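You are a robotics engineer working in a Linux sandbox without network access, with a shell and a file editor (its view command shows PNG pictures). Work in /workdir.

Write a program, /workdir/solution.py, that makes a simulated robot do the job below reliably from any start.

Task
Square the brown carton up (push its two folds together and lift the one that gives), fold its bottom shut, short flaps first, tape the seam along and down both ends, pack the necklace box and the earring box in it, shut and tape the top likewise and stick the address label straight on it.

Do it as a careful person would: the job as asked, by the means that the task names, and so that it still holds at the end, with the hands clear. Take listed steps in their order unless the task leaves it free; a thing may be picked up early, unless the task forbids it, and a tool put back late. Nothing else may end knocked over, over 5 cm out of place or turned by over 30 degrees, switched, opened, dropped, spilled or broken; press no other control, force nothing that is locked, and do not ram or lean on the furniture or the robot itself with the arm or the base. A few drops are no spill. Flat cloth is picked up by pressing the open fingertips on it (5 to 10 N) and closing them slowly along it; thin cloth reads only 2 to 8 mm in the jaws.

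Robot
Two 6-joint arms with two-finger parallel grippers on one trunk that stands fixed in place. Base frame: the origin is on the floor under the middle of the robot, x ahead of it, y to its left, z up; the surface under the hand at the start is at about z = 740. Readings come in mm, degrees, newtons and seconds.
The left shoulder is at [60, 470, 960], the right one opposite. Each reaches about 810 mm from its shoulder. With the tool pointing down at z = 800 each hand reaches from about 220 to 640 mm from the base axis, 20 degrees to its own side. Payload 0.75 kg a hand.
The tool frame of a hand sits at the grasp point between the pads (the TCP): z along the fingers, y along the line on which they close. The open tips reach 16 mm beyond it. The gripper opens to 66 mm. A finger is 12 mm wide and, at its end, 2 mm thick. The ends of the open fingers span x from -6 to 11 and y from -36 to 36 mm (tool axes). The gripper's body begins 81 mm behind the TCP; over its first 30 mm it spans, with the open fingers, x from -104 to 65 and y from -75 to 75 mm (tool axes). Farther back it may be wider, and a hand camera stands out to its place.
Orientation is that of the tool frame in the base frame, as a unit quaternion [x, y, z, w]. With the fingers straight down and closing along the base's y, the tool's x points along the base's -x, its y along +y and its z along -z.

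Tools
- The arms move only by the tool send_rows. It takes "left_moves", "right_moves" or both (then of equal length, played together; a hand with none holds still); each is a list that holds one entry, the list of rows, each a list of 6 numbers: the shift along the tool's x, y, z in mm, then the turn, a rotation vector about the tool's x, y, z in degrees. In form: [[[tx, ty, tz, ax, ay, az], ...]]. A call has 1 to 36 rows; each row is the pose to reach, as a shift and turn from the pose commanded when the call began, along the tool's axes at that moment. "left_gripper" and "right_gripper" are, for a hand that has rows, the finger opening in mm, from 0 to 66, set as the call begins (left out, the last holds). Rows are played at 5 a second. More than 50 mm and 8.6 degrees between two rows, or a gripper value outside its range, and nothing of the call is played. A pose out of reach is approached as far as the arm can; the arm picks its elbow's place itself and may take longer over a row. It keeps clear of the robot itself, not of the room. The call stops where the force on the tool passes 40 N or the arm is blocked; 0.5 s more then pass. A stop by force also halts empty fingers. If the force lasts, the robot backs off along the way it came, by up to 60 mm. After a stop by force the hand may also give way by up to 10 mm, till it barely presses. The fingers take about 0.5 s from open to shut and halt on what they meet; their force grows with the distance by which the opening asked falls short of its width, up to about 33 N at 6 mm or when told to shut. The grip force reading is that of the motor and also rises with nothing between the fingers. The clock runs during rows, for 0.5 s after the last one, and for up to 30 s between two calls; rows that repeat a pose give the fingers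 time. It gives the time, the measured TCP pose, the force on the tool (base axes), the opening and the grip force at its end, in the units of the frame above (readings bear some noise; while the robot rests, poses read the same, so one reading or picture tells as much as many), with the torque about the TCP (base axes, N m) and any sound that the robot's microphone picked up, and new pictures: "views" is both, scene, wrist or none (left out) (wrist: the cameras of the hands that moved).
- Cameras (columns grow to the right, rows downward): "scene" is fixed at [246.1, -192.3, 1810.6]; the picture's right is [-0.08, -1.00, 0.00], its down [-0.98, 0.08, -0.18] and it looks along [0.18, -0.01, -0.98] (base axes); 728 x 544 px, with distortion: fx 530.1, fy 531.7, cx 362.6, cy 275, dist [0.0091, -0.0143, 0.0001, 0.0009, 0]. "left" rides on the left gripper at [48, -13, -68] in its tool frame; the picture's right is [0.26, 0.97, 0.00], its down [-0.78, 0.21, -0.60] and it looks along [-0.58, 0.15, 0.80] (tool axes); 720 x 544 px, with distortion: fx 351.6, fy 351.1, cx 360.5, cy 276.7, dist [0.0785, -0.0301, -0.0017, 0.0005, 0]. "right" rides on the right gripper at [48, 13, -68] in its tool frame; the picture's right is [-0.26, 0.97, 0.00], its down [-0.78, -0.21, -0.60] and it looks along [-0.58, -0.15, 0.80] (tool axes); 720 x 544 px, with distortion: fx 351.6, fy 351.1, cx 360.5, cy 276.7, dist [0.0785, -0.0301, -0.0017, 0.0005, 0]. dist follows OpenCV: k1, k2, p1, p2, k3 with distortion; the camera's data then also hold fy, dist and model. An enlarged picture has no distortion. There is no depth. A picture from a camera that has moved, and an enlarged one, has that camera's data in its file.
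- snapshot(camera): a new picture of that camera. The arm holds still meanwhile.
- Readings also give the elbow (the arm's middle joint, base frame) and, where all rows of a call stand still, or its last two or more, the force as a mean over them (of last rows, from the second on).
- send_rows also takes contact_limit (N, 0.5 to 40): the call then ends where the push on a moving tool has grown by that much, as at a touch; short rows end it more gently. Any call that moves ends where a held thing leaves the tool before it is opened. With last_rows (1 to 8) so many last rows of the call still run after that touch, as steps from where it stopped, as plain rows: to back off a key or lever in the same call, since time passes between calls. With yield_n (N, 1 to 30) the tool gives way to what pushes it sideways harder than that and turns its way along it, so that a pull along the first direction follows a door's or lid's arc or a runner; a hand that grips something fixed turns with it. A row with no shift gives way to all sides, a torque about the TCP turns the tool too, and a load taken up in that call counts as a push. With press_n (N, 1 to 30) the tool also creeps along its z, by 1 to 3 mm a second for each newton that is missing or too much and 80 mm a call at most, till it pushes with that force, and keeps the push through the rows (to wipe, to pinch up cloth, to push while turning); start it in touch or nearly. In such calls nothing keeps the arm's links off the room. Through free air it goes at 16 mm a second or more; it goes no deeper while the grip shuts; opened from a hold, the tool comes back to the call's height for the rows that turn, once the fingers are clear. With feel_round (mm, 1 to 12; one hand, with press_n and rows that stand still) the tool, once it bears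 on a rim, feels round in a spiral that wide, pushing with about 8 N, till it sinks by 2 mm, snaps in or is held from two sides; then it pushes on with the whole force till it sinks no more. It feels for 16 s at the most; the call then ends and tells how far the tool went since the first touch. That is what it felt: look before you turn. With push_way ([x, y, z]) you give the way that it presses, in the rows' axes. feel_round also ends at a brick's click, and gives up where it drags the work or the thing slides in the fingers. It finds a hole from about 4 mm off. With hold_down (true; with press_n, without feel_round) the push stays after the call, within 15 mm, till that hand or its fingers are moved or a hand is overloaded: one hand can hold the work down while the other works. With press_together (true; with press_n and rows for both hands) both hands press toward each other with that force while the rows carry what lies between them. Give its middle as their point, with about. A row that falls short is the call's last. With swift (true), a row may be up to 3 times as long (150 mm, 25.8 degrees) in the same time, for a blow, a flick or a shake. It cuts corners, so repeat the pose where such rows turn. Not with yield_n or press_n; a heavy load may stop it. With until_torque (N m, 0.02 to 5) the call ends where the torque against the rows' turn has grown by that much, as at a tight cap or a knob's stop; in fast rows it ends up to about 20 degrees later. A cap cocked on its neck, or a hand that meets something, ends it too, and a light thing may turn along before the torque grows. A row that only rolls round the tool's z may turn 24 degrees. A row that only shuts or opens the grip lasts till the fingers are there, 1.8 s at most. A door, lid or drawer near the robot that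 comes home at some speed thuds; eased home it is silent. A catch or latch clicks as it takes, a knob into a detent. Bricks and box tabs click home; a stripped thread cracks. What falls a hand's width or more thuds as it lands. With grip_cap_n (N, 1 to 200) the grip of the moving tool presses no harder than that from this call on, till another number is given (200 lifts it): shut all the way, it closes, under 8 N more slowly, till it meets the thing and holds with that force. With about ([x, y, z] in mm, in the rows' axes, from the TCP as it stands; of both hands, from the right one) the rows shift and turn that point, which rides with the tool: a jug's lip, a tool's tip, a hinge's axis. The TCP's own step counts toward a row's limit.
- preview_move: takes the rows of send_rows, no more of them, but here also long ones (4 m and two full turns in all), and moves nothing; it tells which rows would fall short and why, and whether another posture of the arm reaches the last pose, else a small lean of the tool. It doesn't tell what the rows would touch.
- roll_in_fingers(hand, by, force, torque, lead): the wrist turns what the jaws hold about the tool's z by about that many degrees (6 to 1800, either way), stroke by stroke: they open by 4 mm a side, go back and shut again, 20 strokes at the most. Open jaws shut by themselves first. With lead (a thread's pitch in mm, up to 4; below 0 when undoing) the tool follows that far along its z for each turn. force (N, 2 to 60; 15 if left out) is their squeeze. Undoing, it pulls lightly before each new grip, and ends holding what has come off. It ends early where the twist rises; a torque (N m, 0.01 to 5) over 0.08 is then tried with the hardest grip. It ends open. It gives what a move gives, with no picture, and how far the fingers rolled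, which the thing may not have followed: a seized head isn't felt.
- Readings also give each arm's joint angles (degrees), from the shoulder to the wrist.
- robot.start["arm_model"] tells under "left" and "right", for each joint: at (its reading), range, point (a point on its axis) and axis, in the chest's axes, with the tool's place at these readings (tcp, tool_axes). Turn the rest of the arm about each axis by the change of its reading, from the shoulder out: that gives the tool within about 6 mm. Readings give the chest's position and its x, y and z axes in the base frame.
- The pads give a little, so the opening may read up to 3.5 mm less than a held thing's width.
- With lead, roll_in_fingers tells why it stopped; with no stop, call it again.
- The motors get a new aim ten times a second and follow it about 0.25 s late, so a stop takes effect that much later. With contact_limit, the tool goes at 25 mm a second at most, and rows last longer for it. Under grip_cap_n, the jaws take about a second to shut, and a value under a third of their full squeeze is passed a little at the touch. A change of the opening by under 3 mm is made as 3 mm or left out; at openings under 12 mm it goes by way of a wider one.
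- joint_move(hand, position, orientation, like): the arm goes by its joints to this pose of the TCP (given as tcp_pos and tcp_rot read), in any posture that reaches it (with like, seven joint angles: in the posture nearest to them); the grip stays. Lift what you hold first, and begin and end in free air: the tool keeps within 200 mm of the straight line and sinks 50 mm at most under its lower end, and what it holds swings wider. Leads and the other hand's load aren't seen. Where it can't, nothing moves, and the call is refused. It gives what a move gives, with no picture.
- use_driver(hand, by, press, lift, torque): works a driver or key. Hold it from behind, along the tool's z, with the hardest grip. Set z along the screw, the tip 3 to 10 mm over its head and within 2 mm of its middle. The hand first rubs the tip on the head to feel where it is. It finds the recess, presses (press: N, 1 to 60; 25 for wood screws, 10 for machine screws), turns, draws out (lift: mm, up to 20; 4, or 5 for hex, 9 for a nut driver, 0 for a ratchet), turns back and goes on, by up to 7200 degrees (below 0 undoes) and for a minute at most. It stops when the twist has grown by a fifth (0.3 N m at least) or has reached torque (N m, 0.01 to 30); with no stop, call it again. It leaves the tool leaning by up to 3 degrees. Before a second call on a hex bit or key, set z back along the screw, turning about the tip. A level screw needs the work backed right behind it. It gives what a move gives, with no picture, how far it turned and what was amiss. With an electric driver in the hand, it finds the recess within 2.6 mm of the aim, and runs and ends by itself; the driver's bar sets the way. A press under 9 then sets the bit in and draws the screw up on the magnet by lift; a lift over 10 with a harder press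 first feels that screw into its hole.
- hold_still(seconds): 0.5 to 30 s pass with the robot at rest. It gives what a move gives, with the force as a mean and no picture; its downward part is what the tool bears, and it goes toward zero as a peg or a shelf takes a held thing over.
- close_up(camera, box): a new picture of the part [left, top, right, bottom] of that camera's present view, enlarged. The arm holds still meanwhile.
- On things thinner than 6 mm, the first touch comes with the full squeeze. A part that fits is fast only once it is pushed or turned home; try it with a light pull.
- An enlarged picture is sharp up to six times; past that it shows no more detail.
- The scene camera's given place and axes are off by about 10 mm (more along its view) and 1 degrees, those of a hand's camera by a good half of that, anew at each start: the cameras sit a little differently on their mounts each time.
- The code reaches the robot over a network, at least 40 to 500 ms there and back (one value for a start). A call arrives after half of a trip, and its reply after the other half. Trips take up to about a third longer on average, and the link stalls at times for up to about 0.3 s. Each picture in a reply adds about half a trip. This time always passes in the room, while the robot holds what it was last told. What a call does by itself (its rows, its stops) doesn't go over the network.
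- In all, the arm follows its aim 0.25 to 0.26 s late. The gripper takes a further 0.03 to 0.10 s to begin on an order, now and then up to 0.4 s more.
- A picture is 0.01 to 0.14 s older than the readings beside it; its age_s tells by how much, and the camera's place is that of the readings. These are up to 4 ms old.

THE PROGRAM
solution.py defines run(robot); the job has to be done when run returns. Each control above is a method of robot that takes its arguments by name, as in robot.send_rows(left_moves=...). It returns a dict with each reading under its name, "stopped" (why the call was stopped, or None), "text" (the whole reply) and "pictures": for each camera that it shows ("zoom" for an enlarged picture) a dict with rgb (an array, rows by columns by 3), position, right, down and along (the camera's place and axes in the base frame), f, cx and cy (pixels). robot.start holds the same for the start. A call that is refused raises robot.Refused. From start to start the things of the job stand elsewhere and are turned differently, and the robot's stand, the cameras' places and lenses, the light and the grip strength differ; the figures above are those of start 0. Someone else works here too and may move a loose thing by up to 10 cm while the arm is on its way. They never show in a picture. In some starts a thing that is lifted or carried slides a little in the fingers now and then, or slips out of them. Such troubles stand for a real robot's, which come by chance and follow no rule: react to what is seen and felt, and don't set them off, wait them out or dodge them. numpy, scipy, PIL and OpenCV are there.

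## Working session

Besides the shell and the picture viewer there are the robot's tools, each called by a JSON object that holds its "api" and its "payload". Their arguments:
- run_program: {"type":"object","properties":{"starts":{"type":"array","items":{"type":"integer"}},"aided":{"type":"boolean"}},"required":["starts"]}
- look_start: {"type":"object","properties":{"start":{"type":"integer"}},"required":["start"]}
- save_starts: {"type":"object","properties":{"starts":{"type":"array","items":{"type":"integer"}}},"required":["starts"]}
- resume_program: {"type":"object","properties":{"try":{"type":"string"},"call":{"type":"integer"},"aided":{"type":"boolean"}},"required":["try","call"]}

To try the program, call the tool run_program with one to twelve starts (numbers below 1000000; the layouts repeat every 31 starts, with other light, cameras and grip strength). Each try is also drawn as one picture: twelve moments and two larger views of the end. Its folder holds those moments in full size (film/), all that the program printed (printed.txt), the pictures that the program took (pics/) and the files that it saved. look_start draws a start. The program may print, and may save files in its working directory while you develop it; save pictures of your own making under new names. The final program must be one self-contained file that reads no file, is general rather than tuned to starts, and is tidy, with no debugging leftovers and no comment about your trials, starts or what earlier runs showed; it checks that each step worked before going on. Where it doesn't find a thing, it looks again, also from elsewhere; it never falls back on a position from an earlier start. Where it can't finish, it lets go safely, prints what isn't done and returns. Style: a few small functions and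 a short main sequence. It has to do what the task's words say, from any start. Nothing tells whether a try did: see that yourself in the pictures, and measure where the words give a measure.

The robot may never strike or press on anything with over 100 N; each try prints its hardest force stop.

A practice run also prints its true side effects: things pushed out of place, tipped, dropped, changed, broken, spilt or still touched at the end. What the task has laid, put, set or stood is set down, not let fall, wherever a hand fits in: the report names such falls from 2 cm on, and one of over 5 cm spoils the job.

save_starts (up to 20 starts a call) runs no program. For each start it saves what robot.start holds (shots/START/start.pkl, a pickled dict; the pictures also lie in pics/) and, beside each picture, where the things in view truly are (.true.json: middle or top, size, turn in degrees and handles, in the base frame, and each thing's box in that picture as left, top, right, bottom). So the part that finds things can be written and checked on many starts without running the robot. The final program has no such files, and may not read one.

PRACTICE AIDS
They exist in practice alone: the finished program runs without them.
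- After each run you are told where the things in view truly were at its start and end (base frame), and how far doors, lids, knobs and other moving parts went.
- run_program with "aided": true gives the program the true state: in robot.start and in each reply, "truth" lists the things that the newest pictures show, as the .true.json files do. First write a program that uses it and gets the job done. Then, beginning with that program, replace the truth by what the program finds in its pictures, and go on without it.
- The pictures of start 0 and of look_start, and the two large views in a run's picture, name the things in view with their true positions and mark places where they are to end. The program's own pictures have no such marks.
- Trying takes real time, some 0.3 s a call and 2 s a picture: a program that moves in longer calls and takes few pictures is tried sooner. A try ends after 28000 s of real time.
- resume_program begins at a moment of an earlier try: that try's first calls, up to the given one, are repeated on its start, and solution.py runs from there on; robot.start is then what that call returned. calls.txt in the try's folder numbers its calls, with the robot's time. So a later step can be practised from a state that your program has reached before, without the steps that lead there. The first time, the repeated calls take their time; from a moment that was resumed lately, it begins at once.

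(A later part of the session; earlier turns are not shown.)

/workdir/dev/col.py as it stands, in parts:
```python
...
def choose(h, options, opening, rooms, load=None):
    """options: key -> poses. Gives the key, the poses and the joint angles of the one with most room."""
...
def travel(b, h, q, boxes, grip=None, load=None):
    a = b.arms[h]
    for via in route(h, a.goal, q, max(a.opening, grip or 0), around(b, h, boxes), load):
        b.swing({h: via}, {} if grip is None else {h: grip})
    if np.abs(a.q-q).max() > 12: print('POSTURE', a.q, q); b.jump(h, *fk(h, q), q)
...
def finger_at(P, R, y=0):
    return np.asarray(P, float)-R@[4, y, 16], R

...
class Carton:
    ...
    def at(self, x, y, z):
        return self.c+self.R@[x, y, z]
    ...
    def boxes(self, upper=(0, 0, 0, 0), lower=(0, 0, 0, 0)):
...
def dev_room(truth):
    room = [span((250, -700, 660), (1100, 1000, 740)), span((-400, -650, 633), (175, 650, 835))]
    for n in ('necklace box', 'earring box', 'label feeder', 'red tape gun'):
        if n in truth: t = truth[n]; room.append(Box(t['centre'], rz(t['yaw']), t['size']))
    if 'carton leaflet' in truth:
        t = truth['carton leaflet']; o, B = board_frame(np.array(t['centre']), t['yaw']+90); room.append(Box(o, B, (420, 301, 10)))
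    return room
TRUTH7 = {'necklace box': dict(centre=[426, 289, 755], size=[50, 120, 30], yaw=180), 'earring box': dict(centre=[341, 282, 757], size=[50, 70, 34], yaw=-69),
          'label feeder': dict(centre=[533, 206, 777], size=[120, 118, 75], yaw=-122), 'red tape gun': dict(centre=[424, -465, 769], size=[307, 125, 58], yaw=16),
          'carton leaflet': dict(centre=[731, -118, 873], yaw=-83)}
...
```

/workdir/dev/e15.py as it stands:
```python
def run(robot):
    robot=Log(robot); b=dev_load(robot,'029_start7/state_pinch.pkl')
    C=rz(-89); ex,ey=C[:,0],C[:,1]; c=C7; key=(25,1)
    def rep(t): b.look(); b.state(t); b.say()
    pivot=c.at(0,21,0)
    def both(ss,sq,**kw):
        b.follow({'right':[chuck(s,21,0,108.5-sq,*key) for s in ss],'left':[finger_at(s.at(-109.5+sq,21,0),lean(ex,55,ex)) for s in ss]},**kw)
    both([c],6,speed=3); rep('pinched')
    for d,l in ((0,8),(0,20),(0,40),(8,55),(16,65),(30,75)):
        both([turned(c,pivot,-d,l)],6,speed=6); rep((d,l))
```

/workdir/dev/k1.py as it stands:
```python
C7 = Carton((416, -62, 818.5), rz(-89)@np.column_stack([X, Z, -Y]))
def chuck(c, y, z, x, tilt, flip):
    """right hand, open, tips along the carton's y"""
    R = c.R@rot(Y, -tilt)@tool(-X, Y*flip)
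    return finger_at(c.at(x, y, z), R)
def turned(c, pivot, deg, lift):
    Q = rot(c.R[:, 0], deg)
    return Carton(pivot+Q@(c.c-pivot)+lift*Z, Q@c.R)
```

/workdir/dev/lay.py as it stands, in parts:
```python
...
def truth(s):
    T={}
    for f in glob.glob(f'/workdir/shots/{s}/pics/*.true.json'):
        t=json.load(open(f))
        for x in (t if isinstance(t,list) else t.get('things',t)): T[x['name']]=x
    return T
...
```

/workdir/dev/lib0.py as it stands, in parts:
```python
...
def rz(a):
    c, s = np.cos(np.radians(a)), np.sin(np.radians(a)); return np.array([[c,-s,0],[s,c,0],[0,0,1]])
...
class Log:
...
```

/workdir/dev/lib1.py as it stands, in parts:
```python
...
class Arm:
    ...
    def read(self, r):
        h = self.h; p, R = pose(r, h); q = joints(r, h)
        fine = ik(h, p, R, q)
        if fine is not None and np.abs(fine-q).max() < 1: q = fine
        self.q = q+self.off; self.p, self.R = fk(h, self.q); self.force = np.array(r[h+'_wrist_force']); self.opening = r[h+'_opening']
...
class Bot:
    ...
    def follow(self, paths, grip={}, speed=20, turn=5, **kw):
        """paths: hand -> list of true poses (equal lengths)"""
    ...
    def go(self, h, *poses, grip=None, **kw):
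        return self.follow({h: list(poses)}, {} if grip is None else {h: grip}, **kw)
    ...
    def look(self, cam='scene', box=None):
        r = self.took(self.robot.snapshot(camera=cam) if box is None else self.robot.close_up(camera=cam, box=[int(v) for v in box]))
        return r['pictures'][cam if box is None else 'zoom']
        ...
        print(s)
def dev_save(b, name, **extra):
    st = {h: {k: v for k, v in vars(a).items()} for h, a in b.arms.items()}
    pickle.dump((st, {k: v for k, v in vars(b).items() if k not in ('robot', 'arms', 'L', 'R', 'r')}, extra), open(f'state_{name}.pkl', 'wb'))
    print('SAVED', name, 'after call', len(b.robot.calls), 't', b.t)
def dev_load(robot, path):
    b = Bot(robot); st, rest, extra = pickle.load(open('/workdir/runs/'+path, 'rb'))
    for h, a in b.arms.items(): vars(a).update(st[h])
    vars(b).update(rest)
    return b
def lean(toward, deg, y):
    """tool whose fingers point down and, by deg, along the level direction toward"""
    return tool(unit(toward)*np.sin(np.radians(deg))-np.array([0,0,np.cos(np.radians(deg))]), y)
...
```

{"api": "resume_program", "payload": {"try": "029_start7", "call": 77, "aided": true}}

```text
start 7: the program ran to its end; ended at 202 s after 14 calls; force stops 0; side effects: none; picture: runs/030_start7/film.png
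truly, at the start (base frame, mm): brown carton middle [415.0, -60.0, 742.0], turned -89.0 degrees; necklace box middle [366.0, 119.0, 755.0], turned -120.0 degrees; brown carton inside top [371.0, -61.0, 818.0], turned -89.0 degrees; earring box middle [341.0, 282.0, 757.0], turned -69.0 degrees; address label middle [501.0, 226.0, 815.0], turned -122.0 degrees; label feeder middle [533.0, 206.0, 777.0], turned -122.0 degrees; brown carton left bottom flap middle [330.0, -32.0, 748.0], turned to 0.0 degrees (shut 90.0, open 0.0); brown carton front bottom flap middle [327.0, -62.0, 742.0], turned to 0.0 degrees (shut 90.0, open 0.0); brown carton left wall middle [415.0, -30.0, 748.0], turned to 2.0 degrees (shut 90.0, open 0.0); brown carton back bottom flap middle [330.0, -212.0, 751.0], turned to 0.0 degrees (shut 90.0, open 0.0); brown carton back wall middle [419.0, -210.0, 751.0], turned to 178.0 degrees (shut 90.0, open 0.0); brown carton left top flap middle [500.0, -28.0, 748.0], turned to 0.0 degrees (shut 90.0, open 0.0); brown carton front top flap middle [504.0, -58.0, 742.0], turned to 0.0 degrees (shut 90.0, open 0.0); brown carton back top flap middle [508.0, -208.0, 751.0], turned to 0.0 degrees (shut 90.0, open 0.0); duster middle [336.0, 502.0, 760.0], its own corners [[322.0, 521.0, 741.0], [285.0, 430.0, 746.0], [390.0, 440.0, 741.0], [392.0, 612.0, 741.0]], 18% lying open
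truly, at the end (base frame, mm): brown carton middle [426.0, -6.0, 742.0], turned -91.0 degrees; necklace box middle [426.0, 289.0, 755.0], turned 180.0 degrees; brown carton inside top [382.0, -6.0, 818.0], turned -91.0 degrees; earring box middle [341.0, 282.0, 757.0], turned -69.0 degrees; address label middle [501.0, 226.0, 815.0], turned -122.0 degrees; brown carton right wall middle [424.0, -135.0, 815.0], turned to 72.8 degrees (shut 90.0, open 0.0); brown carton back wall middle [425.0, -51.0, 889.0], turned to 107.2 degrees (shut 90.0, open 0.0); brown carton left wall middle [428.0, 78.0, 816.0], turned to 72.8 degrees (shut 90.0, open 0.0); brown carton back bottom flap middle [337.0, -49.0, 889.0], turned to 0.0 degrees (shut 90.0, open 0.0); brown carton left bottom flap middle [343.0, 80.0, 816.0], turned to -0.0 degrees (shut 90.0, open 0.0); brown carton right bottom flap middle [339.0, -134.0, 815.0], turned to 0.0 degrees (shut 90.0, open 0.0); brown carton right top flap middle [509.0, -137.0, 815.0], turned to -0.0 degrees (shut 90.0, open 0.0); brown carton left top flap middle [513.0, 77.0, 816.0], turned to 0.0 degrees (shut 90.0, open 0.0); brown carton back top flap middle [514.0, -52.0, 889.0], turned to 0.1 degrees (shut 90.0, open 0.0); brown carton front bottom flap middle [337.0, -5.0, 742.0], turned to 0.2 degrees (shut 90.0, open 0.0); brown carton front top flap middle [515.0, -8.0, 742.0], turned to 0.8 degrees (shut 90.0, open 0.0)
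truly, parts that move: brown carton left bottom flap turns from 90 (shut) to 0 (open) degrees: 0 at the start, 0 to 0 on the way, -0 at the end; brown carton front bottom flap turns from 90 (shut) to 0 (open) degrees: 0 at the start, 0 to 0.2 on the way, 0.2 at the end; brown carton left wall turns from 90 (shut) to 0 (open) degrees: 2 at the start, 2 to 134.6 on the way, 72.8 at the end; brown carton back bottom flap turns from 90 (shut) to 0 (open) degrees: 0 at the start, 0 to 0 on the way, 0 at the end; brown carton back wall turns from 90 (shut) to 0 (open) degrees: 178 at the start, 45.4 to 178 on the way, 107.2 at the end; brown carton left top flap turns from 90 (shut) to 0 (open) degrees: 0 at the start, 0 to 0 on the way, 0 at the end; brown carton front top flap turns from 90 (shut) to 0 (open) degrees: 0 at the start, 0 to 0.9 on the way, 0.8 at the end; brown carton back top flap turns from 90 (shut) to 0 (open) degrees: 0 at the start, 0 to 0.1 on the way, 0.1 at the end
   [pinched] front [428.0, -58.0, 742.0] yaw -88.0 tilt 0 bbf=0 btf=0 bw=90 fbf=0 ftf=0 lbf=-0 ltf=-0 lw=90 rbf=-0 rtf=-0 rw=90
191s : L[416 63 846] e[ 5.6 8.8 -2.9] F[-12 16 4] R[ 420 -189 837] e[ 4.6 -8.4 -2.3] F[ -8 -12 6]
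   [(0, 8)] front [430.0, -58.0, 748.0] yaw -87.0 tilt 1 bbf=0 btf=0 bw=91 fbf=0 ftf=0 lbf=-0 ltf=-0 lw=90 rbf=-0 rtf=-0 rw=89
193s : L[416 63 850] e[ 6.5 9. -7.2] F[-4 12 -9] R[ 422 -189 845] e[ 7.3 -8.1 -2.9] F[ 6 -9 -13]
   [(0, 20)] front [429.0, -59.0, 760.0] yaw -87.0 tilt 1 bbf=0 btf=0 bw=90 fbf=0 ftf=0 lbf=-0 ltf=-0 lw=90 rbf=-0 rtf=-0 rw=90
194s : L[417 63 862] e[ 6.9 8.9 -7. ] F[-2 10 -8] R[ 423 -189 857] e[ 7.9 -8.3 -2.6] F[ 5 -7 -13]
   [(0, 40)] front [430.0, -59.0, 780.0] yaw -87.0 tilt 1 bbf=0 btf=0 bw=91 fbf=0 ftf=0 lbf=-0 ltf=-0 lw=89 rbf=-0 rtf=-0 rw=89
196s : L[417 63 881] e[ 6.9 8.9 -7.4] F[ -3 10 -10] R[ 424 -189 879] e[ 8.8 -8.5 -0.8] F[ 7 -6 -13]
   [(8, 55)] front [426.0, -47.0, 770.0] yaw -86.0 tilt 16 bbf=0 btf=0 bw=110 fbf=0 ftf=1 lbf=-0 ltf=0 lw=70 rbf=0 rtf=-0 rw=70
198s : L[413 58 901] e[ 2.9 3.6 -2.2] F[-2 5 -7] R[ 419 -185 895] e[ 4. -4.1 -0.4] F[ 5 -2 -11]
   [(16, 65)] front [429.0, -9.0, 742.0] yaw -89.0 tilt 0 bbf=0 btf=0 bw=108 fbf=0 lbf=-0 ltf=0 lw=72 rbf=0 rtf=-0 rw=72
200s : L[409 54 912] e[-0.5 -0.3 -1.5] F[-2 2 -8] R[ 417 -182 904] e[ 1.7 -1. -1.5] F[ 7 1 -11]
   [(30, 75)] front [426.0, -6.0, 742.0] yaw -91.0 tilt 0 bbf=0 btf=0 bw=107 fbf=0 lbf=-0 ltf=0 lw=73 rbf=0 rtf=-0 rw=73
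202s : L[410 53 923] e[-0.3 -1. -0.3] F[-2 0 -8] R[ 414 -181 914] e[-0.9 -0.7 -1.6] F[-2 0 -9]
```

```bash
cd /workdir; cat runs/030_start7/printed.txt
```

```text
   [pinched] front [428.0, -58.0, 742.0] yaw -88.0 tilt 0 bbf=0 btf=0 bw=90 fbf=0 ftf=0 lbf=-0 ltf=-0 lw=90 rbf=-0 rtf=-0 rw=90
191s : L[416 63 846] e[ 5.6 8.8 -2.9] F[-12 16 4] R[ 420 -189 837] e[ 4.6 -8.4 -2.3] F[ -8 -12 6]
   [(0, 8)] front [430.0, -58.0, 748.0] yaw -87.0 tilt 1 bbf=0 btf=0 bw=91 fbf=0 ftf=0 lbf=-0 ltf=-0 lw=90 rbf=-0 rtf=-0 rw=89
193s : L[416 63 850] e[ 6.5 9. -7.2] F[-4 12 -9] R[ 422 -189 845] e[ 7.3 -8.1 -2.9] F[ 6 -9 -13]
   [(0, 20)] front [429.0, -59.0, 760.0] yaw -87.0 tilt 1 bbf=0 btf=0 bw=90 fbf=0 ftf=0 lbf=-0 ltf=-0 lw=90 rbf=-0 rtf=-0 rw=90
194s : L[417 63 862] e[ 6.9 8.9 -7. ] F[-2 10 -8] R[ 423 -189 857] e[ 7.9 -8.3 -2.6] F[ 5 -7 -13]
   [(0, 40)] front [430.0, -59.0, 780.0] yaw -87.0 tilt 1 bbf=0 btf=0 bw=91 fbf=0 ftf=0 lbf=-0 ltf=-0 lw=89 rbf=-0 rtf=-0 rw=89
196s : L[417 63 881] e[ 6.9 8.9 -7.4] F[ -3 10 -10] R[ 424 -189 879] e[ 8.8 -8.5 -0.8] F[ 7 -6 -13]
   [(8, 55)] front [426.0, -47.0, 770.0] yaw -86.0 tilt 16 bbf=0 btf=0 bw=110 fbf=0 ftf=1 lbf=-0 ltf=0 lw=70 rbf=0 rtf=-0 rw=70
198s : L[413 58 901] e[ 2.9 3.6 -2.2] F[-2 5 -7] R[ 419 -185 895] e[ 4. -4.1 -0.4] F[ 5 -2 -11]
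   [(16, 65)] front [429.0, -9.0, 742.0] yaw -89.0 tilt 0 bbf=0 btf=0 bw=108 fbf=0 lbf=-0 ltf=0 lw=72 rbf=0 rtf=-0 rw=72
200s : L[409 54 912] e[-0.5 -0.3 -1.5] F[-2 2 -8] R[ 417 -182 904] e[ 1.7 -1. -1.5] F[ 7 1 -11]
   [(30, 75)] front [426.0, -6.0, 742.0] yaw -91.0 tilt 0 bbf=0 btf=0 bw=107 fbf=0 lbf=-0 ltf=0 lw=73 rbf=0 rtf=-0 rw=73
202s : L[410 53 923] e[-0.3 -1. -0.3] F[-2 0 -8] R[ 414 -181 914] e[-0.9 -0.7 -1.6] F[-2 0 -9]
```

```bash
cd /workdir; sed -i 's/for d,l in .*:$/for d,l in ((0,20),(0,40),(0,55),(0,70),(0,90),(2,90),(4,90),(8,90),(16,90)):/' dev/e15.py; sed -i "s/def rep(t): b.look(); b.state(t); b.say()/def rep(t): b.look(); b.brief(t)/" dev/e15.py
python3 - <<'E'
s=open('/workdir/dev/lib1.py').read()
s=s.replace("def dev_save(", '''    def brief(self, tag=''):
        t = self.truth; c = t.get('brown carton')
        s = f'{self.t:.0f}s {tag}: ' + (f"{[round(v) for v in c['centre']]} y{c['yaw']:.0f} t{c['tilt']} " if c else '')
        s += ' '.join(f"{''.join(w[0] for w in k.split())}={v['now']:.0f}" for k, v in sorted(t.items()) if 'now' in v and abs(v['now']) > 1.5 and k not in ('back wall', 'right wall'))
        for a in self.arms.values(): s += f' {a.h[0].upper()}e{(a.p-a.aim[0]).round().astype(int)}'
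        print(re.sub(' +', ' ', s))
def dev_save(''')
open('/workdir/dev/lib1.py','w').write(s)
E
./mk k1 e15
```

```text
(no output)
```

{"api": "resume_program", "payload": {"try": "029_start7", "call": 77, "aided": true}}

```text
start 7: the program ran to its end; ended at 207 s after 20 calls; force stops 0; side effects: carton right is still touched; carton left is still touched; picture: runs/031_start7/film.png
truly, at the start (base frame, mm): brown carton middle [415.0, -60.0, 742.0], turned -89.0 degrees; necklace box middle [366.0, 119.0, 755.0], turned -120.0 degrees; brown carton inside top [371.0, -61.0, 818.0], turned -89.0 degrees; earring box middle [341.0, 282.0, 757.0], turned -69.0 degrees; address label middle [501.0, 226.0, 815.0], turned -122.0 degrees; label feeder middle [533.0, 206.0, 777.0], turned -122.0 degrees; brown carton left bottom flap middle [330.0, -32.0, 748.0], turned to 0.0 degrees (shut 90.0, open 0.0); brown carton front bottom flap middle [327.0, -62.0, 742.0], turned to 0.0 degrees (shut 90.0, open 0.0); brown carton left wall middle [415.0, -30.0, 748.0], turned to 2.0 degrees (shut 90.0, open 0.0); brown carton back bottom flap middle [330.0, -212.0, 751.0], turned to 0.0 degrees (shut 90.0, open 0.0); brown carton back wall middle [419.0, -210.0, 751.0], turned to 178.0 degrees (shut 90.0, open 0.0); brown carton left top flap middle [500.0, -28.0, 748.0], turned to 0.0 degrees (shut 90.0, open 0.0); brown carton front top flap middle [504.0, -58.0, 742.0], turned to 0.0 degrees (shut 90.0, open 0.0); brown carton back top flap middle [508.0, -208.0, 751.0], turned to 0.0 degrees (shut 90.0, open 0.0); duster middle [336.0, 502.0, 760.0], its own corners [[322.0, 521.0, 741.0], [285.0, 430.0, 746.0], [390.0, 440.0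, 741.0], [392.0, 612.0, 741.0]], 18% lying open
truly, at the end (base frame, mm): brown carton middle [402.0, -59.0, 833.0], turned -88.0 degrees; necklace box middle [426.0, 289.0, 755.0], turned 180.0 degrees; earring box middle [341.0, 282.0, 757.0], turned -69.0 degrees; address label middle [501.0, 226.0, 815.0], turned -122.0 degrees; brown carton right wall middle [428.0, -165.0, 908.0], turned to 89.0 degrees (shut 90.0, open 0.0); brown carton left wall middle [420.0, 48.0, 906.0], turned to 89.0 degrees (shut 90.0, open 0.0); brown carton right bottom flap middle [346.0, -168.0, 931.0], turned to -0.0 degrees (shut 90.0, open 0.0); brown carton left bottom flap middle [339.0, 46.0, 930.0], turned to -0.0 degrees (shut 90.0, open 0.0); brown carton right top flap middle [509.0, -162.0, 883.0], turned to -0.0 degrees (shut 90.0, open 0.0); brown carton left top flap middle [502.0, 51.0, 882.0], turned to -0.0 degrees (shut 90.0, open 0.0); brown carton back wall middle [446.0, -58.0, 981.0], turned to 91.0 degrees (shut 90.0, open 0.0); brown carton back bottom flap middle [361.0, -61.0, 1006.0], turned to 0.0 degrees (shut 90.0, open 0.0); brown carton back top flap middle [531.0, -56.0, 956.0], turned to 0.0 degrees (shut 90.0, open 0.0); brown carton front bottom flap middle [317.0, -61.0, 858.0], turned to 0.2 degrees (shut 90.0, open 0.0); label feeder middle [533.0, 206.0, 777.0], turned -122.0 degrees; red tape gun middle [424.0, -465.0, 769.0], turned 16.0 degrees
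truly, parts that move: brown carton left bottom flap turns from 90 (shut) to 0 (open) degrees: 0 at the start, 0 to 0 on the way, -0 at the end; brown carton front bottom flap turns from 90 (shut) to 0 (open) degrees: 0 at the start, 0 to 0.2 on the way, 0.2 at the end; brown carton left wall turns from 90 (shut) to 0 (open) degrees: 2 at the start, 2 to 90.3 on the way, 89 at the end; brown carton back bottom flap turns from 90 (shut) to 0 (open) degrees: 0 at the start, 0 to 0 on the way, 0 at the end; brown carton back wall turns from 90 (shut) to 0 (open) degrees: 178 at the start, 89.7 to 178 on the way, 91 at the end; brown carton left top flap turns from 90 (shut) to 0 (open) degrees: 0 at the start, 0 to 0 on the way, -0 at the end; brown carton front top flap turns from 90 (shut) to 0 (open) degrees: 0 at the start, 0 to 0.3 on the way, 0.3 at the end; brown carton back top flap turns from 90 (shut) to 0 (open) degrees: 0 at the start, 0 to 0 on the way, 0 at the end
191s pinched: [428, -58, 742] y-88 t0 lw=90 Le[ 6 9 -3] Re[ 5 -8 -2]
193s (0, 20): [430, -59, 760] y-87 t1 lw=89 Le[ 7 9 -7] Re[ 6 -9 -2]
195s (0, 40): [429, -58, 780] y-88 t2 lw=89 Le[ 7 9 -7] Re[ 7 -8 -1]
197s (0, 55): [429, -59, 795] y-87 t2 lw=89 Le[ 7 9 -7] Re[ 8 -9 -1]
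199s (0, 70): [429, -58, 810] y-87 t2 lw=88 Le[ 6 9 -8] Re[ 8 -9 -1]
201s (0, 90): [430, -59, 831] y-87 t1 lw=89 Le[ 8 9 -7] Re[ 8 -9 -1]
202s (2, 90): [426, -58, 831] y-87 t3 lw=88 Le[ 8 9 -6] Re[ 8 -9 0]
203s (4, 90): [423, -58, 831] y-88 t4 lw=89 Le[ 8 9 -5] Re[ 8 -9 0]
204s (8, 90): [416, -58, 832] y-88 t8 lw=89 Le[ 8 9 -5] Re[ 7 -9 -1]
206s (16, 90): [402, -59, 833] y-88 t16 lw=89 Le[ 8 8 -4] Re[ 6 -9 -2]
```

```bash
cd /workdir; cat runs/031_start7/printed.txt
```

```text
191s pinched: [428, -58, 742] y-88 t0 lw=90 Le[ 6 9 -3] Re[ 5 -8 -2]
193s (0, 20): [430, -59, 760] y-87 t1 lw=89 Le[ 7 9 -7] Re[ 6 -9 -2]
195s (0, 40): [429, -58, 780] y-88 t2 lw=89 Le[ 7 9 -7] Re[ 7 -8 -1]
197s (0, 55): [429, -59, 795] y-87 t2 lw=89 Le[ 7 9 -7] Re[ 8 -9 -1]
199s (0, 70): [429, -58, 810] y-87 t2 lw=88 Le[ 6 9 -8] Re[ 8 -9 -1]
201s (0, 90): [430, -59, 831] y-87 t1 lw=89 Le[ 8 9 -7] Re[ 8 -9 -1]
202s (2, 90): [426, -58, 831] y-87 t3 lw=88 Le[ 8 9 -6] Re[ 8 -9 0]
203s (4, 90): [423, -58, 831] y-88 t4 lw=89 Le[ 8 9 -5] Re[ 8 -9 0]
204s (8, 90): [416, -58, 832] y-88 t8 lw=89 Le[ 8 9 -5] Re[ 7 -9 -1]
206s (16, 90): [402, -59, 833] y-88 t16 lw=89 Le[ 8 8 -4] Re[ 6 -9 -2]
```

```bash
cd /workdir; cat > dev/e15.py <<'E'
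def run(robot):
    robot=Log(robot); b=dev_load(robot,'029_start7/state_pinch.pkl')
    C=rz(-89); ex,ey=C[:,0],C[:,1]; c=C7; key=(25,1)
    def rep(t): b.look(); b.brief(t)
    pivot=c.at(0,21,0)
    def both(ss,sq,**kw):
        b.follow({'right':[chuck(s,21,0,108.5-sq,*key) for s in ss],'left':[finger_at(s.at(-109.5+sq,21,0),lean(ex,55,ex)) for s in ss]},**kw)
    both([c],6,speed=3)
    for d,l in ((0,85),(30,85),(60,80),(90,60),(90,27)):
        both([turned(c,pivot,-d,l)],6,speed=10); rep((d,l))
    s=turned(c,pivot,-90,26)
    both([s],0,speed=3); rep('loose')
    print({k:v['centre'] for k,v in b.truth.items() if 'flap' in k or 'wall' in k})
    dev_save(b,'stand')
    both([s],-20,speed=5); rep('free'); both([s],-50,speed=5); rep('free')
E
./mk k1 e15
```

```text
(no output)
```

{"api": "resume_program", "payload": {"try": "029_start7", "call": 77, "aided": true}}

```text
start 7: the program ran to its end; ended at 210 s after 17 calls; force stops 0; side effects: none; picture: runs/032_start7/film.png
truly, at the start (base frame, mm): brown carton middle [415.0, -60.0, 742.0], turned -89.0 degrees; necklace box middle [366.0, 119.0, 755.0], turned -120.0 degrees; brown carton inside top [371.0, -61.0, 818.0], turned -89.0 degrees; earring box middle [341.0, 282.0, 757.0], turned -69.0 degrees; address label middle [501.0, 226.0, 815.0], turned -122.0 degrees; label feeder middle [533.0, 206.0, 777.0], turned -122.0 degrees; brown carton left bottom flap middle [330.0, -32.0, 748.0], turned to 0.0 degrees (shut 90.0, open 0.0); brown carton front bottom flap middle [327.0, -62.0, 742.0], turned to 0.0 degrees (shut 90.0, open 0.0); brown carton left wall middle [415.0, -30.0, 748.0], turned to 2.0 degrees (shut 90.0, open 0.0); brown carton back bottom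 flap middle [330.0, -212.0, 751.0], turned to 0.0 degrees (shut 90.0, open 0.0); brown carton back wall middle [419.0, -210.0, 751.0], turned to 178.0 degrees (shut 90.0, open 0.0); brown carton left top flap middle [500.0, -28.0, 748.0], turned to 0.0 degrees (shut 90.0, open 0.0); brown carton front top flap middle [504.0, -58.0, 742.0], turned to 0.0 degrees (shut 90.0, open 0.0); brown carton back top flap middle [508.0, -208.0, 751.0], turned to 0.0 degrees (shut 90.0, open 0.0); duster middle [336.0, 502.0, 760.0], its own corners [[322.0, 521.0, 741.0], [285.0, 430.0, 746.0], [390.0, 440.0, 741.0], [392.0, 612.0, 741.0]], 18% lying open
truly, at the end (base frame, mm): brown carton middle [370.0, 49.0, 742.0], turned -64.0 degrees; necklace box middle [426.0, 289.0, 755.0], turned 180.0 degrees; brown carton inside top [330.0, 29.0, 818.0], turned -64.0 degrees; earring box middle [341.0, 282.0, 757.0], turned -69.0 degrees; address label middle [501.0, 226.0, 815.0], turned -122.0 degrees; brown carton left top flap middle [420.0, 141.0, 804.0], turned to 0.0 degrees (shut 90.0, open 0.0); brown carton left wall middle [344.0, 103.0, 804.0], turned to 52.0 degrees (shut 90.0, open 0.0); brown carton back top flap middle [491.0, 6.0, 864.0], turned to 0.1 degrees (shut 90.0, open 0.0); brown carton front top flap middle [450.0, 88.0, 742.0], turned to 1.1 degrees (shut 90.0, open 0.0); brown carton right bottom flap middle [362.0, -125.0, 802.0], turned to 0.0 degrees (shut 90.0, open 0.0); brown carton back wall middle [411.0, -33.0, 864.0], turned to 128.0 degrees (shut 90.0, open 0.0); brown carton right wall middle [438.0, -88.0, 802.0], turned to 52.0 degrees (shut 90.0, open 0.0); brown carton left bottom flap middle [267.0, 66.0, 804.0], turned to -0.0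 degrees (shut 90.0, open 0.0); label feeder middle [533.0, 206.0, 777.0], turned -122.0 degrees; brown carton back bottom flap middle [331.0, -73.0, 864.0], turned to 0.2 degrees (shut 90.0, open 0.0); brown carton right top flap middle [514.0, -50.0, 802.0], turned to -0.0 degrees (shut 90.0, open 0.0)
truly, parts that move: brown carton left bottom flap turns from 90 (shut) to 0 (open) degrees: 0 at the start, 0 to 0 on the way, -0 at the end; brown carton front bottom flap turns from 90 (shut) to 0 (open) degrees: 0 at the start, 0 to 0.9 on the way, 0.9 at the end; brown carton left wall turns from 90 (shut) to 0 (open) degrees: 2 at the start, 2 to 90.3 on the way, 52 at the end; brown carton back bottom flap turns from 90 (shut) to 0 (open) degrees: 0 at the start, 0 to 0.2 on the way, 0.2 at the end; brown carton back wall turns from 90 (shut) to 0 (open) degrees: 178 at the start, 89.7 to 178 on the way, 128 at the end; brown carton left top flap turns from 90 (shut) to 0 (open) degrees: 0 at the start, 0 to 0 on the way, 0 at the end; brown carton front top flap turns from 90 (shut) to 0 (open) degrees: 0 at the start, 0 to 1.1 on the way, 1.1 at the end; brown carton back top flap turns from 90 (shut) to 0 (open) degrees: 0 at the start, 0 to 0.1 on the way, 0.1 at the end
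194s (0, 85): [430, -58, 826] y-88 t1 lw=89 Le[ 8 9 -6] Re[ 7 -9 -1]
196s (30, 85): [380, -58, 835] y-88 t30 lw=88 Le[ 8 9 -5] Re[ 6 -9 -3]
199s (60, 80): [381, 23, 742] y-65 t0 lw=67 Le[ 0 -1 0] Re[1 0 0]
202s (90, 60): [381, 23, 742] y-65 t0 lw=67 Le[ 0 -2 1] Re[ 0 0 -1]
203s (90, 27): [370, 44, 742] y-64 t0 lw=54 Le[ 0 -3 3] Re[1 0 0]
205s loose: [370, 49, 742] y-64 t0 lw=52 Le[3 0 0] Re[ 0 1 -1]
{'back wall': [411.0, -33.0, 864.0], 'back top flap': [491.0, 6.0, 864.0], 'right bottom flap': [362.0, -125.0, 802.0], 'left top flap': [420.0, 141.0, 804.0], 'left wall': [344.0, 103.0, 804.0], 'right wall': [438.0, -88.0, 802.0], 'back bottom flap': [331.0, -73.0, 864.0], 'left bottom flap': [267.0, 66.0, 804.0], 'right top flap': [514.0, -50.0, 802.0], 'front bottom flap': [291.0, 10.0, 742.0]}
SAVED stand after call 13 t 205.2
207s free: [370, 49, 742] y-64 t0 lw=52 Le[ 3 -1 1] Re[0 1 0]
210s free: [370, 49, 742] y-64 t0 lw=52 Le[ 3 -1 1] Re[1 0 1]
```

```bash
cd /workdir; cat runs/032_start7/printed.txt;  ./show 032 2:8 3 0.6
```

```text
194s (0, 85): [430, -58, 826] y-88 t1 lw=89 Le[ 8 9 -6] Re[ 7 -9 -1]
196s (30, 85): [380, -58, 835] y-88 t30 lw=88 Le[ 8 9 -5] Re[ 6 -9 -3]
199s (60, 80): [381, 23, 742] y-65 t0 lw=67 Le[ 0 -1 0] Re[1 0 0]
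202s (90, 60): [381, 23, 742] y-65 t0 lw=67 Le[ 0 -2 1] Re[ 0 0 -1]
203s (90, 27): [370, 44, 742] y-64 t0 lw=54 Le[ 0 -3 3] Re[1 0 0]
205s loose: [370, 49, 742] y-64 t0 lw=52 Le[3 0 0] Re[ 0 1 -1]
{'back wall': [411.0, -33.0, 864.0], 'back top flap': [491.0, 6.0, 864.0], 'right bottom flap': [362.0, -125.0, 802.0], 'left top flap': [420.0, 141.0, 804.0], 'left wall': [344.0, 103.0, 804.0], 'right wall': [438.0, -88.0, 802.0], 'back bottom flap': [331.0, -73.0, 864.0], 'left bottom flap': [267.0, 66.0, 804.0], 'right top flap': [514.0, -50.0, 802.0], 'front bottom flap': [291.0, 10.0, 742.0]}
SAVED stand after call 13 t 205.2
207s free: [370, 49, 742] y-64 t0 lw=52 Le[ 3 -1 1] Re[0 1 0]
210s free: [370, 49, 742] y-64 t0 lw=52 Le[ 3 -1 1] Re[1 0 1]
6 pictures
```

View /workdir/pics/a.png

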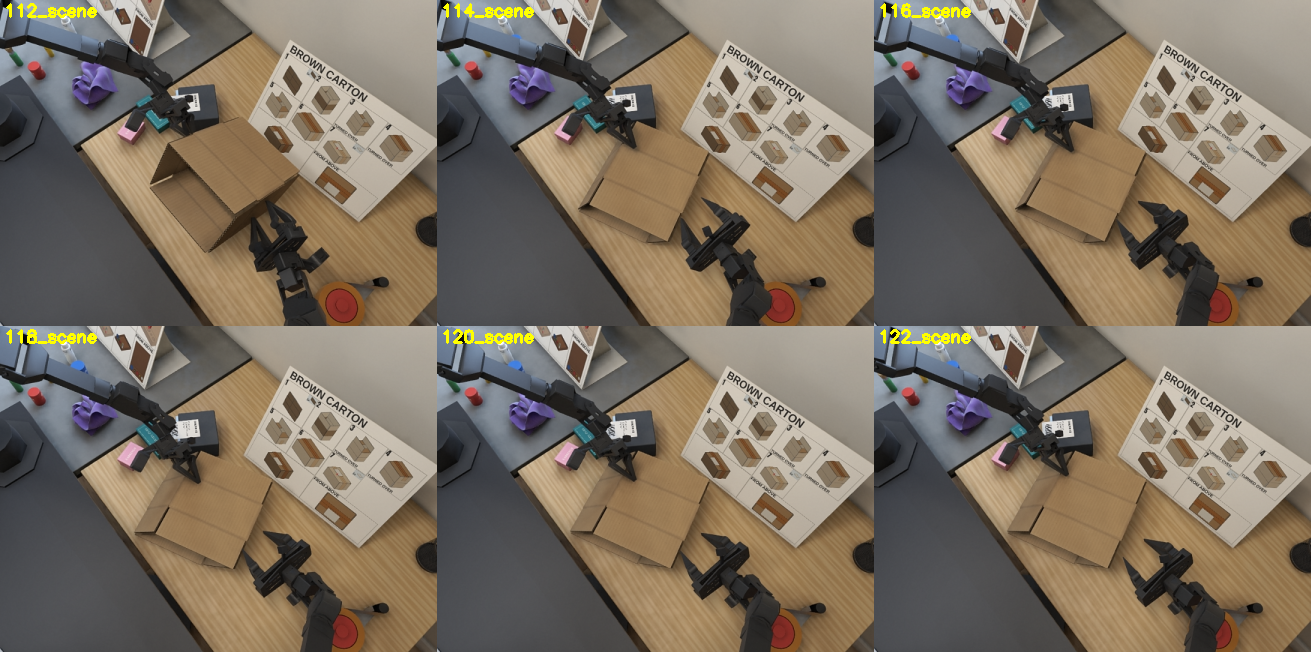

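```bash
cd /workdir; sed -i 's/for d,l in .*:$/for d,l in [(0,85),(30,85)]+[(d,85) for d in range(36,91,6)]+[(90,27)]:/' dev/e15.py; ./mk k1 e15
```

```text
(no output)
```

{"api": "resume_program", "payload": {"try": "029_start7", "call": 77, "aided": true}}

```text
start 7: the program ran to its end; ended at 221 s after 33 calls; force stops 0; side effects: none; picture: runs/033_start7/film.png
truly, at the start (base frame, mm): brown carton middle [415.0, -60.0, 742.0], turned -89.0 degrees; necklace box middle [366.0, 119.0, 755.0], turned -120.0 degrees; brown carton inside top [371.0, -61.0, 818.0], turned -89.0 degrees; earring box middle [341.0, 282.0, 757.0], turned -69.0 degrees; address label middle [501.0, 226.0, 815.0], turned -122.0 degrees; label feeder middle [533.0, 206.0, 777.0], turned -122.0 degrees; brown carton left bottom flap middle [330.0, -32.0, 748.0], turned to 0.0 degrees (shut 90.0, open 0.0); brown carton front bottom flap middle [327.0, -62.0, 742.0], turned to 0.0 degrees (shut 90.0, open 0.0); brown carton left wall middle [415.0, -30.0, 748.0], turned to 2.0 degrees (shut 90.0, open 0.0); brown carton back bottom flap middle [330.0, -212.0, 751.0], turned to 0.0 degrees (shut 90.0, open 0.0); brown carton back wall middle [419.0, -210.0, 751.0], turned to 178.0 degrees (shut 90.0, open 0.0); brown carton left top flap middle [500.0, -28.0, 748.0], turned to 0.0 degrees (shut 90.0, open 0.0); brown carton front top flap middle [504.0, -58.0, 742.0], turned to 0.0 degrees (shut 90.0, open 0.0); brown carton back top flap middle [508.0, -208.0, 751.0], turned to 0.0 degrees (shut 90.0, open 0.0); duster middle [336.0, 502.0, 760.0], its own corners [[322.0, 521.0, 741.0], [285.0, 430.0, 746.0], [390.0, 440.0, 741.0], [392.0, 612.0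, 741.0]], 18% lying open
truly, at the end (base frame, mm): brown carton middle [358.0, 45.0, 742.0], turned -63.0 degrees; necklace box middle [426.0, 289.0, 755.0], turned 180.0 degrees; earring box middle [341.0, 282.0, 757.0], turned -69.0 degrees; address label middle [501.0, 226.0, 815.0], turned -122.0 degrees; brown carton left top flap middle [406.0, 139.0, 805.0], turned to 0.0 degrees (shut 90.0, open 0.0); brown carton left wall middle [330.0, 101.0, 805.0], turned to 53.3 degrees (shut 90.0, open 0.0); brown carton back top flap middle [477.0, 5.0, 866.0], turned to 0.2 degrees (shut 90.0, open 0.0); brown carton front top flap middle [437.0, 85.0, 742.0], turned to 1.0 degrees (shut 90.0, open 0.0); brown carton right bottom flap middle [350.0, -128.0, 803.0], turned to 0.0 degrees (shut 90.0, open 0.0); brown carton back wall middle [398.0, -35.0, 866.0], turned to 126.7 degrees (shut 90.0, open 0.0); brown carton right wall middle [426.0, -90.0, 803.0], turned to 53.3 degrees (shut 90.0, open 0.0); brown carton left bottom flap middle [254.0, 63.0, 805.0], turned to -0.0 degrees (shut 90.0, open 0.0); label feeder middle [533.0, 206.0, 777.0], turned -122.0 degrees; brown carton back bottom flap middle [319.0, -74.0, 866.0], turned to 0.1 degrees (shut 90.0, open 0.0); brown carton right top flap middle [502.0, -52.0, 803.0], turned to -0.0 degrees (shut 90.0, open 0.0); brown carton front bottom flap middle [279.0, 6.0, 742.0], turned to 0.3 degrees (shut 90.0, open 0.0)
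truly, parts that move: brown carton left bottom flap turns from 90 (shut) to 0 (open) degrees: 0 at the start, 0 to 0 on the way, -0 at the end; brown carton front bottom flap turns from 90 (shut) to 0 (open) degrees: 0 at the start, 0 to 0.3 on the way, 0.3 at the end; brown carton left wall turns from 90 (shut) to 0 (open) degrees: 2 at the start, 2 to 90.3 on the way, 53.3 at the end; brown carton back bottom flap turns from 90 (shut) to 0 (open) degrees: 0 at the start, 0 to 0.1 on the way, 0.1 at the end; brown carton back wall turns from 90 (shut) to 0 (open) degrees: 178 at the start, 89.7 to 178 on the way, 126.7 at the end; brown carton left top flap turns from 90 (shut) to 0 (open) degrees: 0 at the start, 0 to 0 on the way, 0 at the end; brown carton front top flap turns from 90 (shut) to 0 (open) degrees: 0 at the start, 0 to 2.3 on the way, 1 at the end; brown carton back top flap turns from 90 (shut) to 0 (open) degrees: 0 at the start, 0 to 0.2 on the way, 0.2 at the end
194s (0, 85): [430, -58, 826] y-88 t1 lw=89 Le[ 8 9 -6] Re[ 7 -9 -1]
196s (30, 85): [380, -58, 835] y-88 t30 lw=88 Le[ 8 9 -5] Re[ 6 -9 -3]
198s (36, 85): [371, -59, 841] y-88 t36 lw=88 Le[ 8 8 -4] Re[ 6 -10 -3]
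199s (42, 85): [363, -59, 847] y-88 t42 lw=88 Le[ 8 8 -3] Re[ 7 -10 -2]
201s (48, 85): [372, 6, 742] y-64 t0 lw=70 Le[1 0 0] Re[ 2 -2 -2]
202s (54, 85): [372, 6, 742] y-64 t0 lw=70 Le[1 0 1] Re[-1 0 0]
204s (60, 85): [372, 6, 742] y-64 t0 lw=70 Le[ 1 -1 2] Re[0 0 1]
206s (66, 85): [372, 6, 742] y-64 t0 lw=70 Le[ 1 -1 2] Re[ 0 -1 -1]
207s (72, 85): [372, 6, 742] y-64 t0 lw=70 Le[ 1 -1 3] Re[ 0 0 -2]
209s (78, 85): [372, 6, 742] y-64 t0 lw=70 Le[ 1 -1 4] Re[ 0 0 -1]
210s (84, 85): [372, 6, 742] y-64 t0 lw=70 Le[ 1 -1 4] Re[ 0 -1 -1]
212s (90, 85): [372, 6, 742] y-64 t0 lw=70 Le[ 1 -2 5] Re[ 1 0 -1]
214s (90, 27): [358, 35, 742] y-65 t0 lw=55 Le[ 0 -2 3] Re[ 0 -1 0]
216s loose: [358, 38, 742] y-64 t0 lw=53 Le[3 1 1] Re[ 1 0 -1]
{'back top flap': [477.0, -4.0, 865.0], 'left top flap': [408.0, 131.0, 805.0], 'back wall': [397.0, -43.0, 865.0], 'right wall': [424.0, -98.0, 802.0], 'right bottom flap': [347.0, -135.0, 802.0], 'left wall': [332.0, 94.0, 805.0], 'back bottom flap': [317.0, -81.0, 865.0], 'right top flap': [500.0, -61.0, 802.0], 'left bottom flap': [255.0, 57.0, 805.0], 'front bottom flap': [278.0, 0.0, 742.0]}
SAVED stand after call 29 t 215.8
218s free: [358, 42, 742] y-64 t0 lw=53 Le[ 2 -2 2] Re[1 0 0]
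220s free: [358, 45, 742] y-63 t0 lw=53 Le[2 0 1] Re[0 0 0]
```

```bash
cd /workdir; head -12 runs/033_start7/printed.txt
```

```text
194s (0, 85): [430, -58, 826] y-88 t1 lw=89 Le[ 8 9 -6] Re[ 7 -9 -1]
196s (30, 85): [380, -58, 835] y-88 t30 lw=88 Le[ 8 9 -5] Re[ 6 -9 -3]
198s (36, 85): [371, -59, 841] y-88 t36 lw=88 Le[ 8 8 -4] Re[ 6 -10 -3]
199s (42, 85): [363, -59, 847] y-88 t42 lw=88 Le[ 8 8 -3] Re[ 7 -10 -2]
201s (48, 85): [372, 6, 742] y-64 t0 lw=70 Le[1 0 0] Re[ 2 -2 -2]
202s (54, 85): [372, 6, 742] y-64 t0 lw=70 Le[1 0 1] Re[-1 0 0]
204s (60, 85): [372, 6, 742] y-64 t0 lw=70 Le[ 1 -1 2] Re[0 0 1]
206s (66, 85): [372, 6, 742] y-64 t0 lw=70 Le[ 1 -1 2] Re[ 0 -1 -1]
207s (72, 85): [372, 6, 742] y-64 t0 lw=70 Le[ 1 -1 3] Re[ 0 0 -2]
209s (78, 85): [372, 6, 742] y-64 t0 lw=70 Le[ 1 -1 4] Re[ 0 0 -1]
210s (84, 85): [372, 6, 742] y-64 t0 lw=70 Le[ 1 -1 4] Re[ 0 -1 -1]
212s (90, 85): [372, 6, 742] y-64 t0 lw=70 Le[ 1 -2 5] Re[ 1 0 -1]
```

```bash
cd /workdir
cat > dev/e16.py <<'E'
def run(robot):
    robot=Log(robot); b=dev_load(robot,'019_start7/state_up.pkl')
    o=np.array([416,-61,740.]); C=rz(-89); ex,ey=C[:,0],C[:,1]
    P=lambda x,y,z:o+C@[x,y,z]
    RR=lean(-ex,27,-ex)
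    tl=lambda x,z,y=0,l=42:finger_at(P(x,-30+y,z),lean(ex,l,ex))
    tr=lambda x,z,y=0:(P(x,-30+y,z)-RR@[4,-33,16],RR)
    def arc(th,down): return tr(105+(150-down)*np.cos(np.radians(th)),3.5+(150-down)*np.sin(np.radians(th)))
    def rep(t): b.look(); b.brief(t)
    b.go('right',arc(89,7)); b.go('left',tl(-130,10),tl(-230,130))
    for t in (100,110,120,130,140):
        b.go('right',arc(t,7),speed=8); rep(t)
    b.robot.hold_still(seconds=5); rep('held')
    b.go('right',arc(130,4),arc(120,3),arc(110,2),speed=8); rep('110')
    p,R=arc(110,2); b.go('right',(p+30*Z,R),speed=8); rep('off')
    b.go('right',(p+70*Z+60*ex,R)); rep('off')
    b.robot.hold_still(seconds=20); rep('later')
    dev_save(b,'over')
E
./mk k1 e16
```

```text
(no output)
```

{"api": "resume_program", "payload": {"try": "019_start7", "call": 65, "aided": true}}

```text
start 7: the program ran to its end; ended at 216 s after 22 calls; force stops 0; side effects: none; picture: runs/034_start7/film.png
truly, at the start (base frame, mm): brown carton middle [415.0, -60.0, 742.0], turned -89.0 degrees; necklace box middle [366.0, 119.0, 755.0], turned -120.0 degrees; brown carton inside top [371.0, -61.0, 818.0], turned -89.0 degrees; earring box middle [341.0, 282.0, 757.0], turned -69.0 degrees; address label middle [501.0, 226.0, 815.0], turned -122.0 degrees; label feeder middle [533.0, 206.0, 777.0], turned -122.0 degrees; brown carton left bottom flap middle [330.0, -32.0, 748.0], turned to 0.0 degrees (shut 90.0, open 0.0); brown carton front bottom flap middle [327.0, -62.0, 742.0], turned to 0.0 degrees (shut 90.0, open 0.0); brown carton left wall middle [415.0, -30.0, 748.0], turned to 2.0 degrees (shut 90.0, open 0.0); brown carton back bottom flap middle [330.0, -212.0, 751.0], turned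 to 0.0 degrees (shut 90.0, open 0.0); brown carton back wall middle [419.0, -210.0, 751.0], turned to 178.0 degrees (shut 90.0, open 0.0); brown carton left top flap middle [500.0, -28.0, 748.0], turned to 0.0 degrees (shut 90.0, open 0.0); brown carton front top flap middle [504.0, -58.0, 742.0], turned to 0.0 degrees (shut 90.0, open 0.0); brown carton back top flap middle [508.0, -208.0, 751.0], turned to 0.0 degrees (shut 90.0, open 0.0); duster middle [336.0, 502.0, 760.0], its own corners [[322.0, 521.0, 741.0], [285.0, 430.0, 746.0], [390.0, 440.0, 741.0], [392.0, 612.0, 741.0]], 18% lying open
truly, at the end (base frame, mm): brown carton middle [418.0, -62.0, 742.0], turned -89.0 degrees; necklace box middle [426.0, 289.0, 755.0], turned 180.0 degrees; earring box middle [341.0, 282.0, 757.0], turned -69.0 degrees; address label middle [501.0, 226.0, 815.0], turned -122.0 degrees; brown carton back wall middle [417.0, -56.0, 895.0], turned to 88.0 degrees (shut 90.0, open 0.0); brown carton back bottom flap middle [329.0, -59.0, 895.0], turned to 0.0 degrees (shut 90.0, open 0.0); brown carton left wall middle [415.0, 48.0, 819.0], turned to 92.0 degrees (shut 90.0, open 0.0); brown carton left bottom flap middle [330.0, 46.0, 819.0], turned to 0.0 degrees (shut 90.0, open 0.0); brown carton right wall middle [420.0, -166.0, 819.0], turned to 92.0 degrees (shut 90.0, open 0.0); brown carton back top flap middle [506.0, -54.0, 895.0], turned to 0.0 degrees (shut 90.0, open 0.0); brown carton right bottom flap middle [335.0, -168.0, 819.0], turned to -0.0 degrees (shut 90.0, open 0.0); brown carton left top flap middle [500.0, 49.0, 819.0], turned to 1.3 degrees (shut 90.0, open 0.0); label feeder middle [533.0, 206.0, 777.0], turned -122.0 degrees; brown carton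 right top flap middle [505.0, -164.0, 819.0], turned to -0.0 degrees (shut 90.0, open 0.0); brown carton front bottom flap middle [329.0, -64.0, 742.0], turned to 0.1 degrees (shut 90.0, open 0.0); duster middle [336.0, 502.0, 760.0], its own corners [[322.0, 521.0, 741.0], [285.0, 430.0, 746.0], [390.0, 440.0, 741.0], [392.0, 612.0, 741.0]], 18% lying open
truly, parts that move: brown carton left bottom flap turns from 90 (shut) to 0 (open) degrees: 0 at the start, 0 to 0 on the way, 0 at the end; brown carton front bottom flap turns from 90 (shut) to 0 (open) degrees: 0 at the start, 0 to 0.1 on the way, 0.1 at the end; brown carton left wall turns from 90 (shut) to 0 (open) degrees: 2 at the start, 2 to 135 on the way, 92 at the end; brown carton back bottom flap turns from 90 (shut) to 0 (open) degrees: 0 at the start, 0 to 0 on the way, 0 at the end; brown carton back wall turns from 90 (shut) to 0 (open) degrees: 178 at the start, 45 to 178 on the way, 88 at the end; brown carton left top flap turns from 90 (shut) to 0 (open) degrees: 0 at the start, 0 to 1.3 on the way, 1.3 at the end; brown carton front top flap turns from 90 (shut) to 0 (open) degrees: 0 at the start, 0 to 0 on the way, 0 at the end; brown carton back top flap turns from 90 (shut) to 0 (open) degrees: 0 at the start, 0 to 0 on the way, 0 at the end
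173s 100: [417, -62, 742] y-89 t0 lw=102 Le[1 0 0] Re[-1 2 7]
175s 110: [417, -62, 742] y-89 t0 lw=113 Le[1 0 0] Re[-1 3 6]
177s 120: [417, -62, 742] y-89 t0 lw=122 Le[1 0 0] Re[-1 3 6]
179s 130: [417, -62, 742] y-89 t0 lw=132 Le[0 0 0] Re[-1 3 4]
181s 140: [422, -52, 742] y-89 t0 lw=135 Le[0 1 0] Re[ 4 2 17]
181s held: [423, -51, 742] y-89 t0 lw=135 Le[0 1 0] Re[ 4 2 17]
191s 110: [418, -62, 742] y-89 t0 lw=112 Le[0 1 1] Re[-1 2 2]
193s off: [418, -62, 742] y-89 t0 lw=92 Le[0 1 1] Re[ 0 1 -1]
195s off: [418, -62, 742] y-89 t0 lw=92 Le[0 1 2] Re[-1 2 -1]
195s later: [418, -62, 742] y-89 t0 lw=92 Le[0 1 2] Re[-1 2 -1]
SAVED over after call 22 t 194.6
```

```bash
cd /workdir; cat runs/034_start7/printed.txt
```

```text
173s 100: [417, -62, 742] y-89 t0 lw=102 Le[1 0 0] Re[-1 2 7]
175s 110: [417, -62, 742] y-89 t0 lw=113 Le[1 0 0] Re[-1 3 6]
177s 120: [417, -62, 742] y-89 t0 lw=122 Le[1 0 0] Re[-1 3 6]
179s 130: [417, -62, 742] y-89 t0 lw=132 Le[0 0 0] Re[-1 3 4]
181s 140: [422, -52, 742] y-89 t0 lw=135 Le[0 1 0] Re[ 4 2 17]
181s held: [423, -51, 742] y-89 t0 lw=135 Le[0 1 0] Re[ 4 2 17]
191s 110: [418, -62, 742] y-89 t0 lw=112 Le[0 1 1] Re[-1 2 2]
193s off: [418, -62, 742] y-89 t0 lw=92 Le[0 1 1] Re[ 0 1 -1]
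195s off: [418, -62, 742] y-89 t0 lw=92 Le[0 1 2] Re[-1 2 -1]
195s later: [418, -62, 742] y-89 t0 lw=92 Le[0 1 2] Re[-1 2 -1]
SAVED over after call 22 t 194.6
```

```bash
cd /workdir
cat > dev/e15.py <<'E'
def run(robot):
    robot=Log(robot); b=dev_load(robot,'034_start7/state_over.pkl')
    C=rz(-89); ex,ey=C[:,0],C[:,1]; c=C7; key=(25,1); room=dev_room(TRUTH7)+c.boxes()
    def rep(t): b.look(); b.brief(t)
    pivot=c.at(0,12,0)
    R=lambda s,sq:chuck(s,12,0,108.5-sq,*key); L=lambda s,sq:finger_at(s.at(-109.5+sq,12,0),lean(ex,55,ex))
    def both(ss,sq,**kw): b.follow({'right':[R(s,sq) for s in ss],'left':[L(s,sq) for s in ss]},**kw)
    travel(b,'right',choose('right',{0:[R(c,-30),R(c,0)]},66,room)[2][0],room,66)
    b.go('left',L(c,-30))
    both([c],-4); both([c],6,speed=3); rep('pinch')
    for d,l in ((0,80),(30,85),(60,80),(90,60),(90,36)):
        both([turned(c,pivot,-d,l)],6,speed=10); rep((d,l))
    s=turned(c,pivot,-90,35)
    both([s],0,speed=3); rep('loose')
    both([s],-20,speed=5); rep('free')
    print(s.c,{k:v['centre'] for k,v in b.truth.items() if 'wall' in k})
    dev_save(b,'stand')
E
./mk k1 e15
```

```text
(no output)
```

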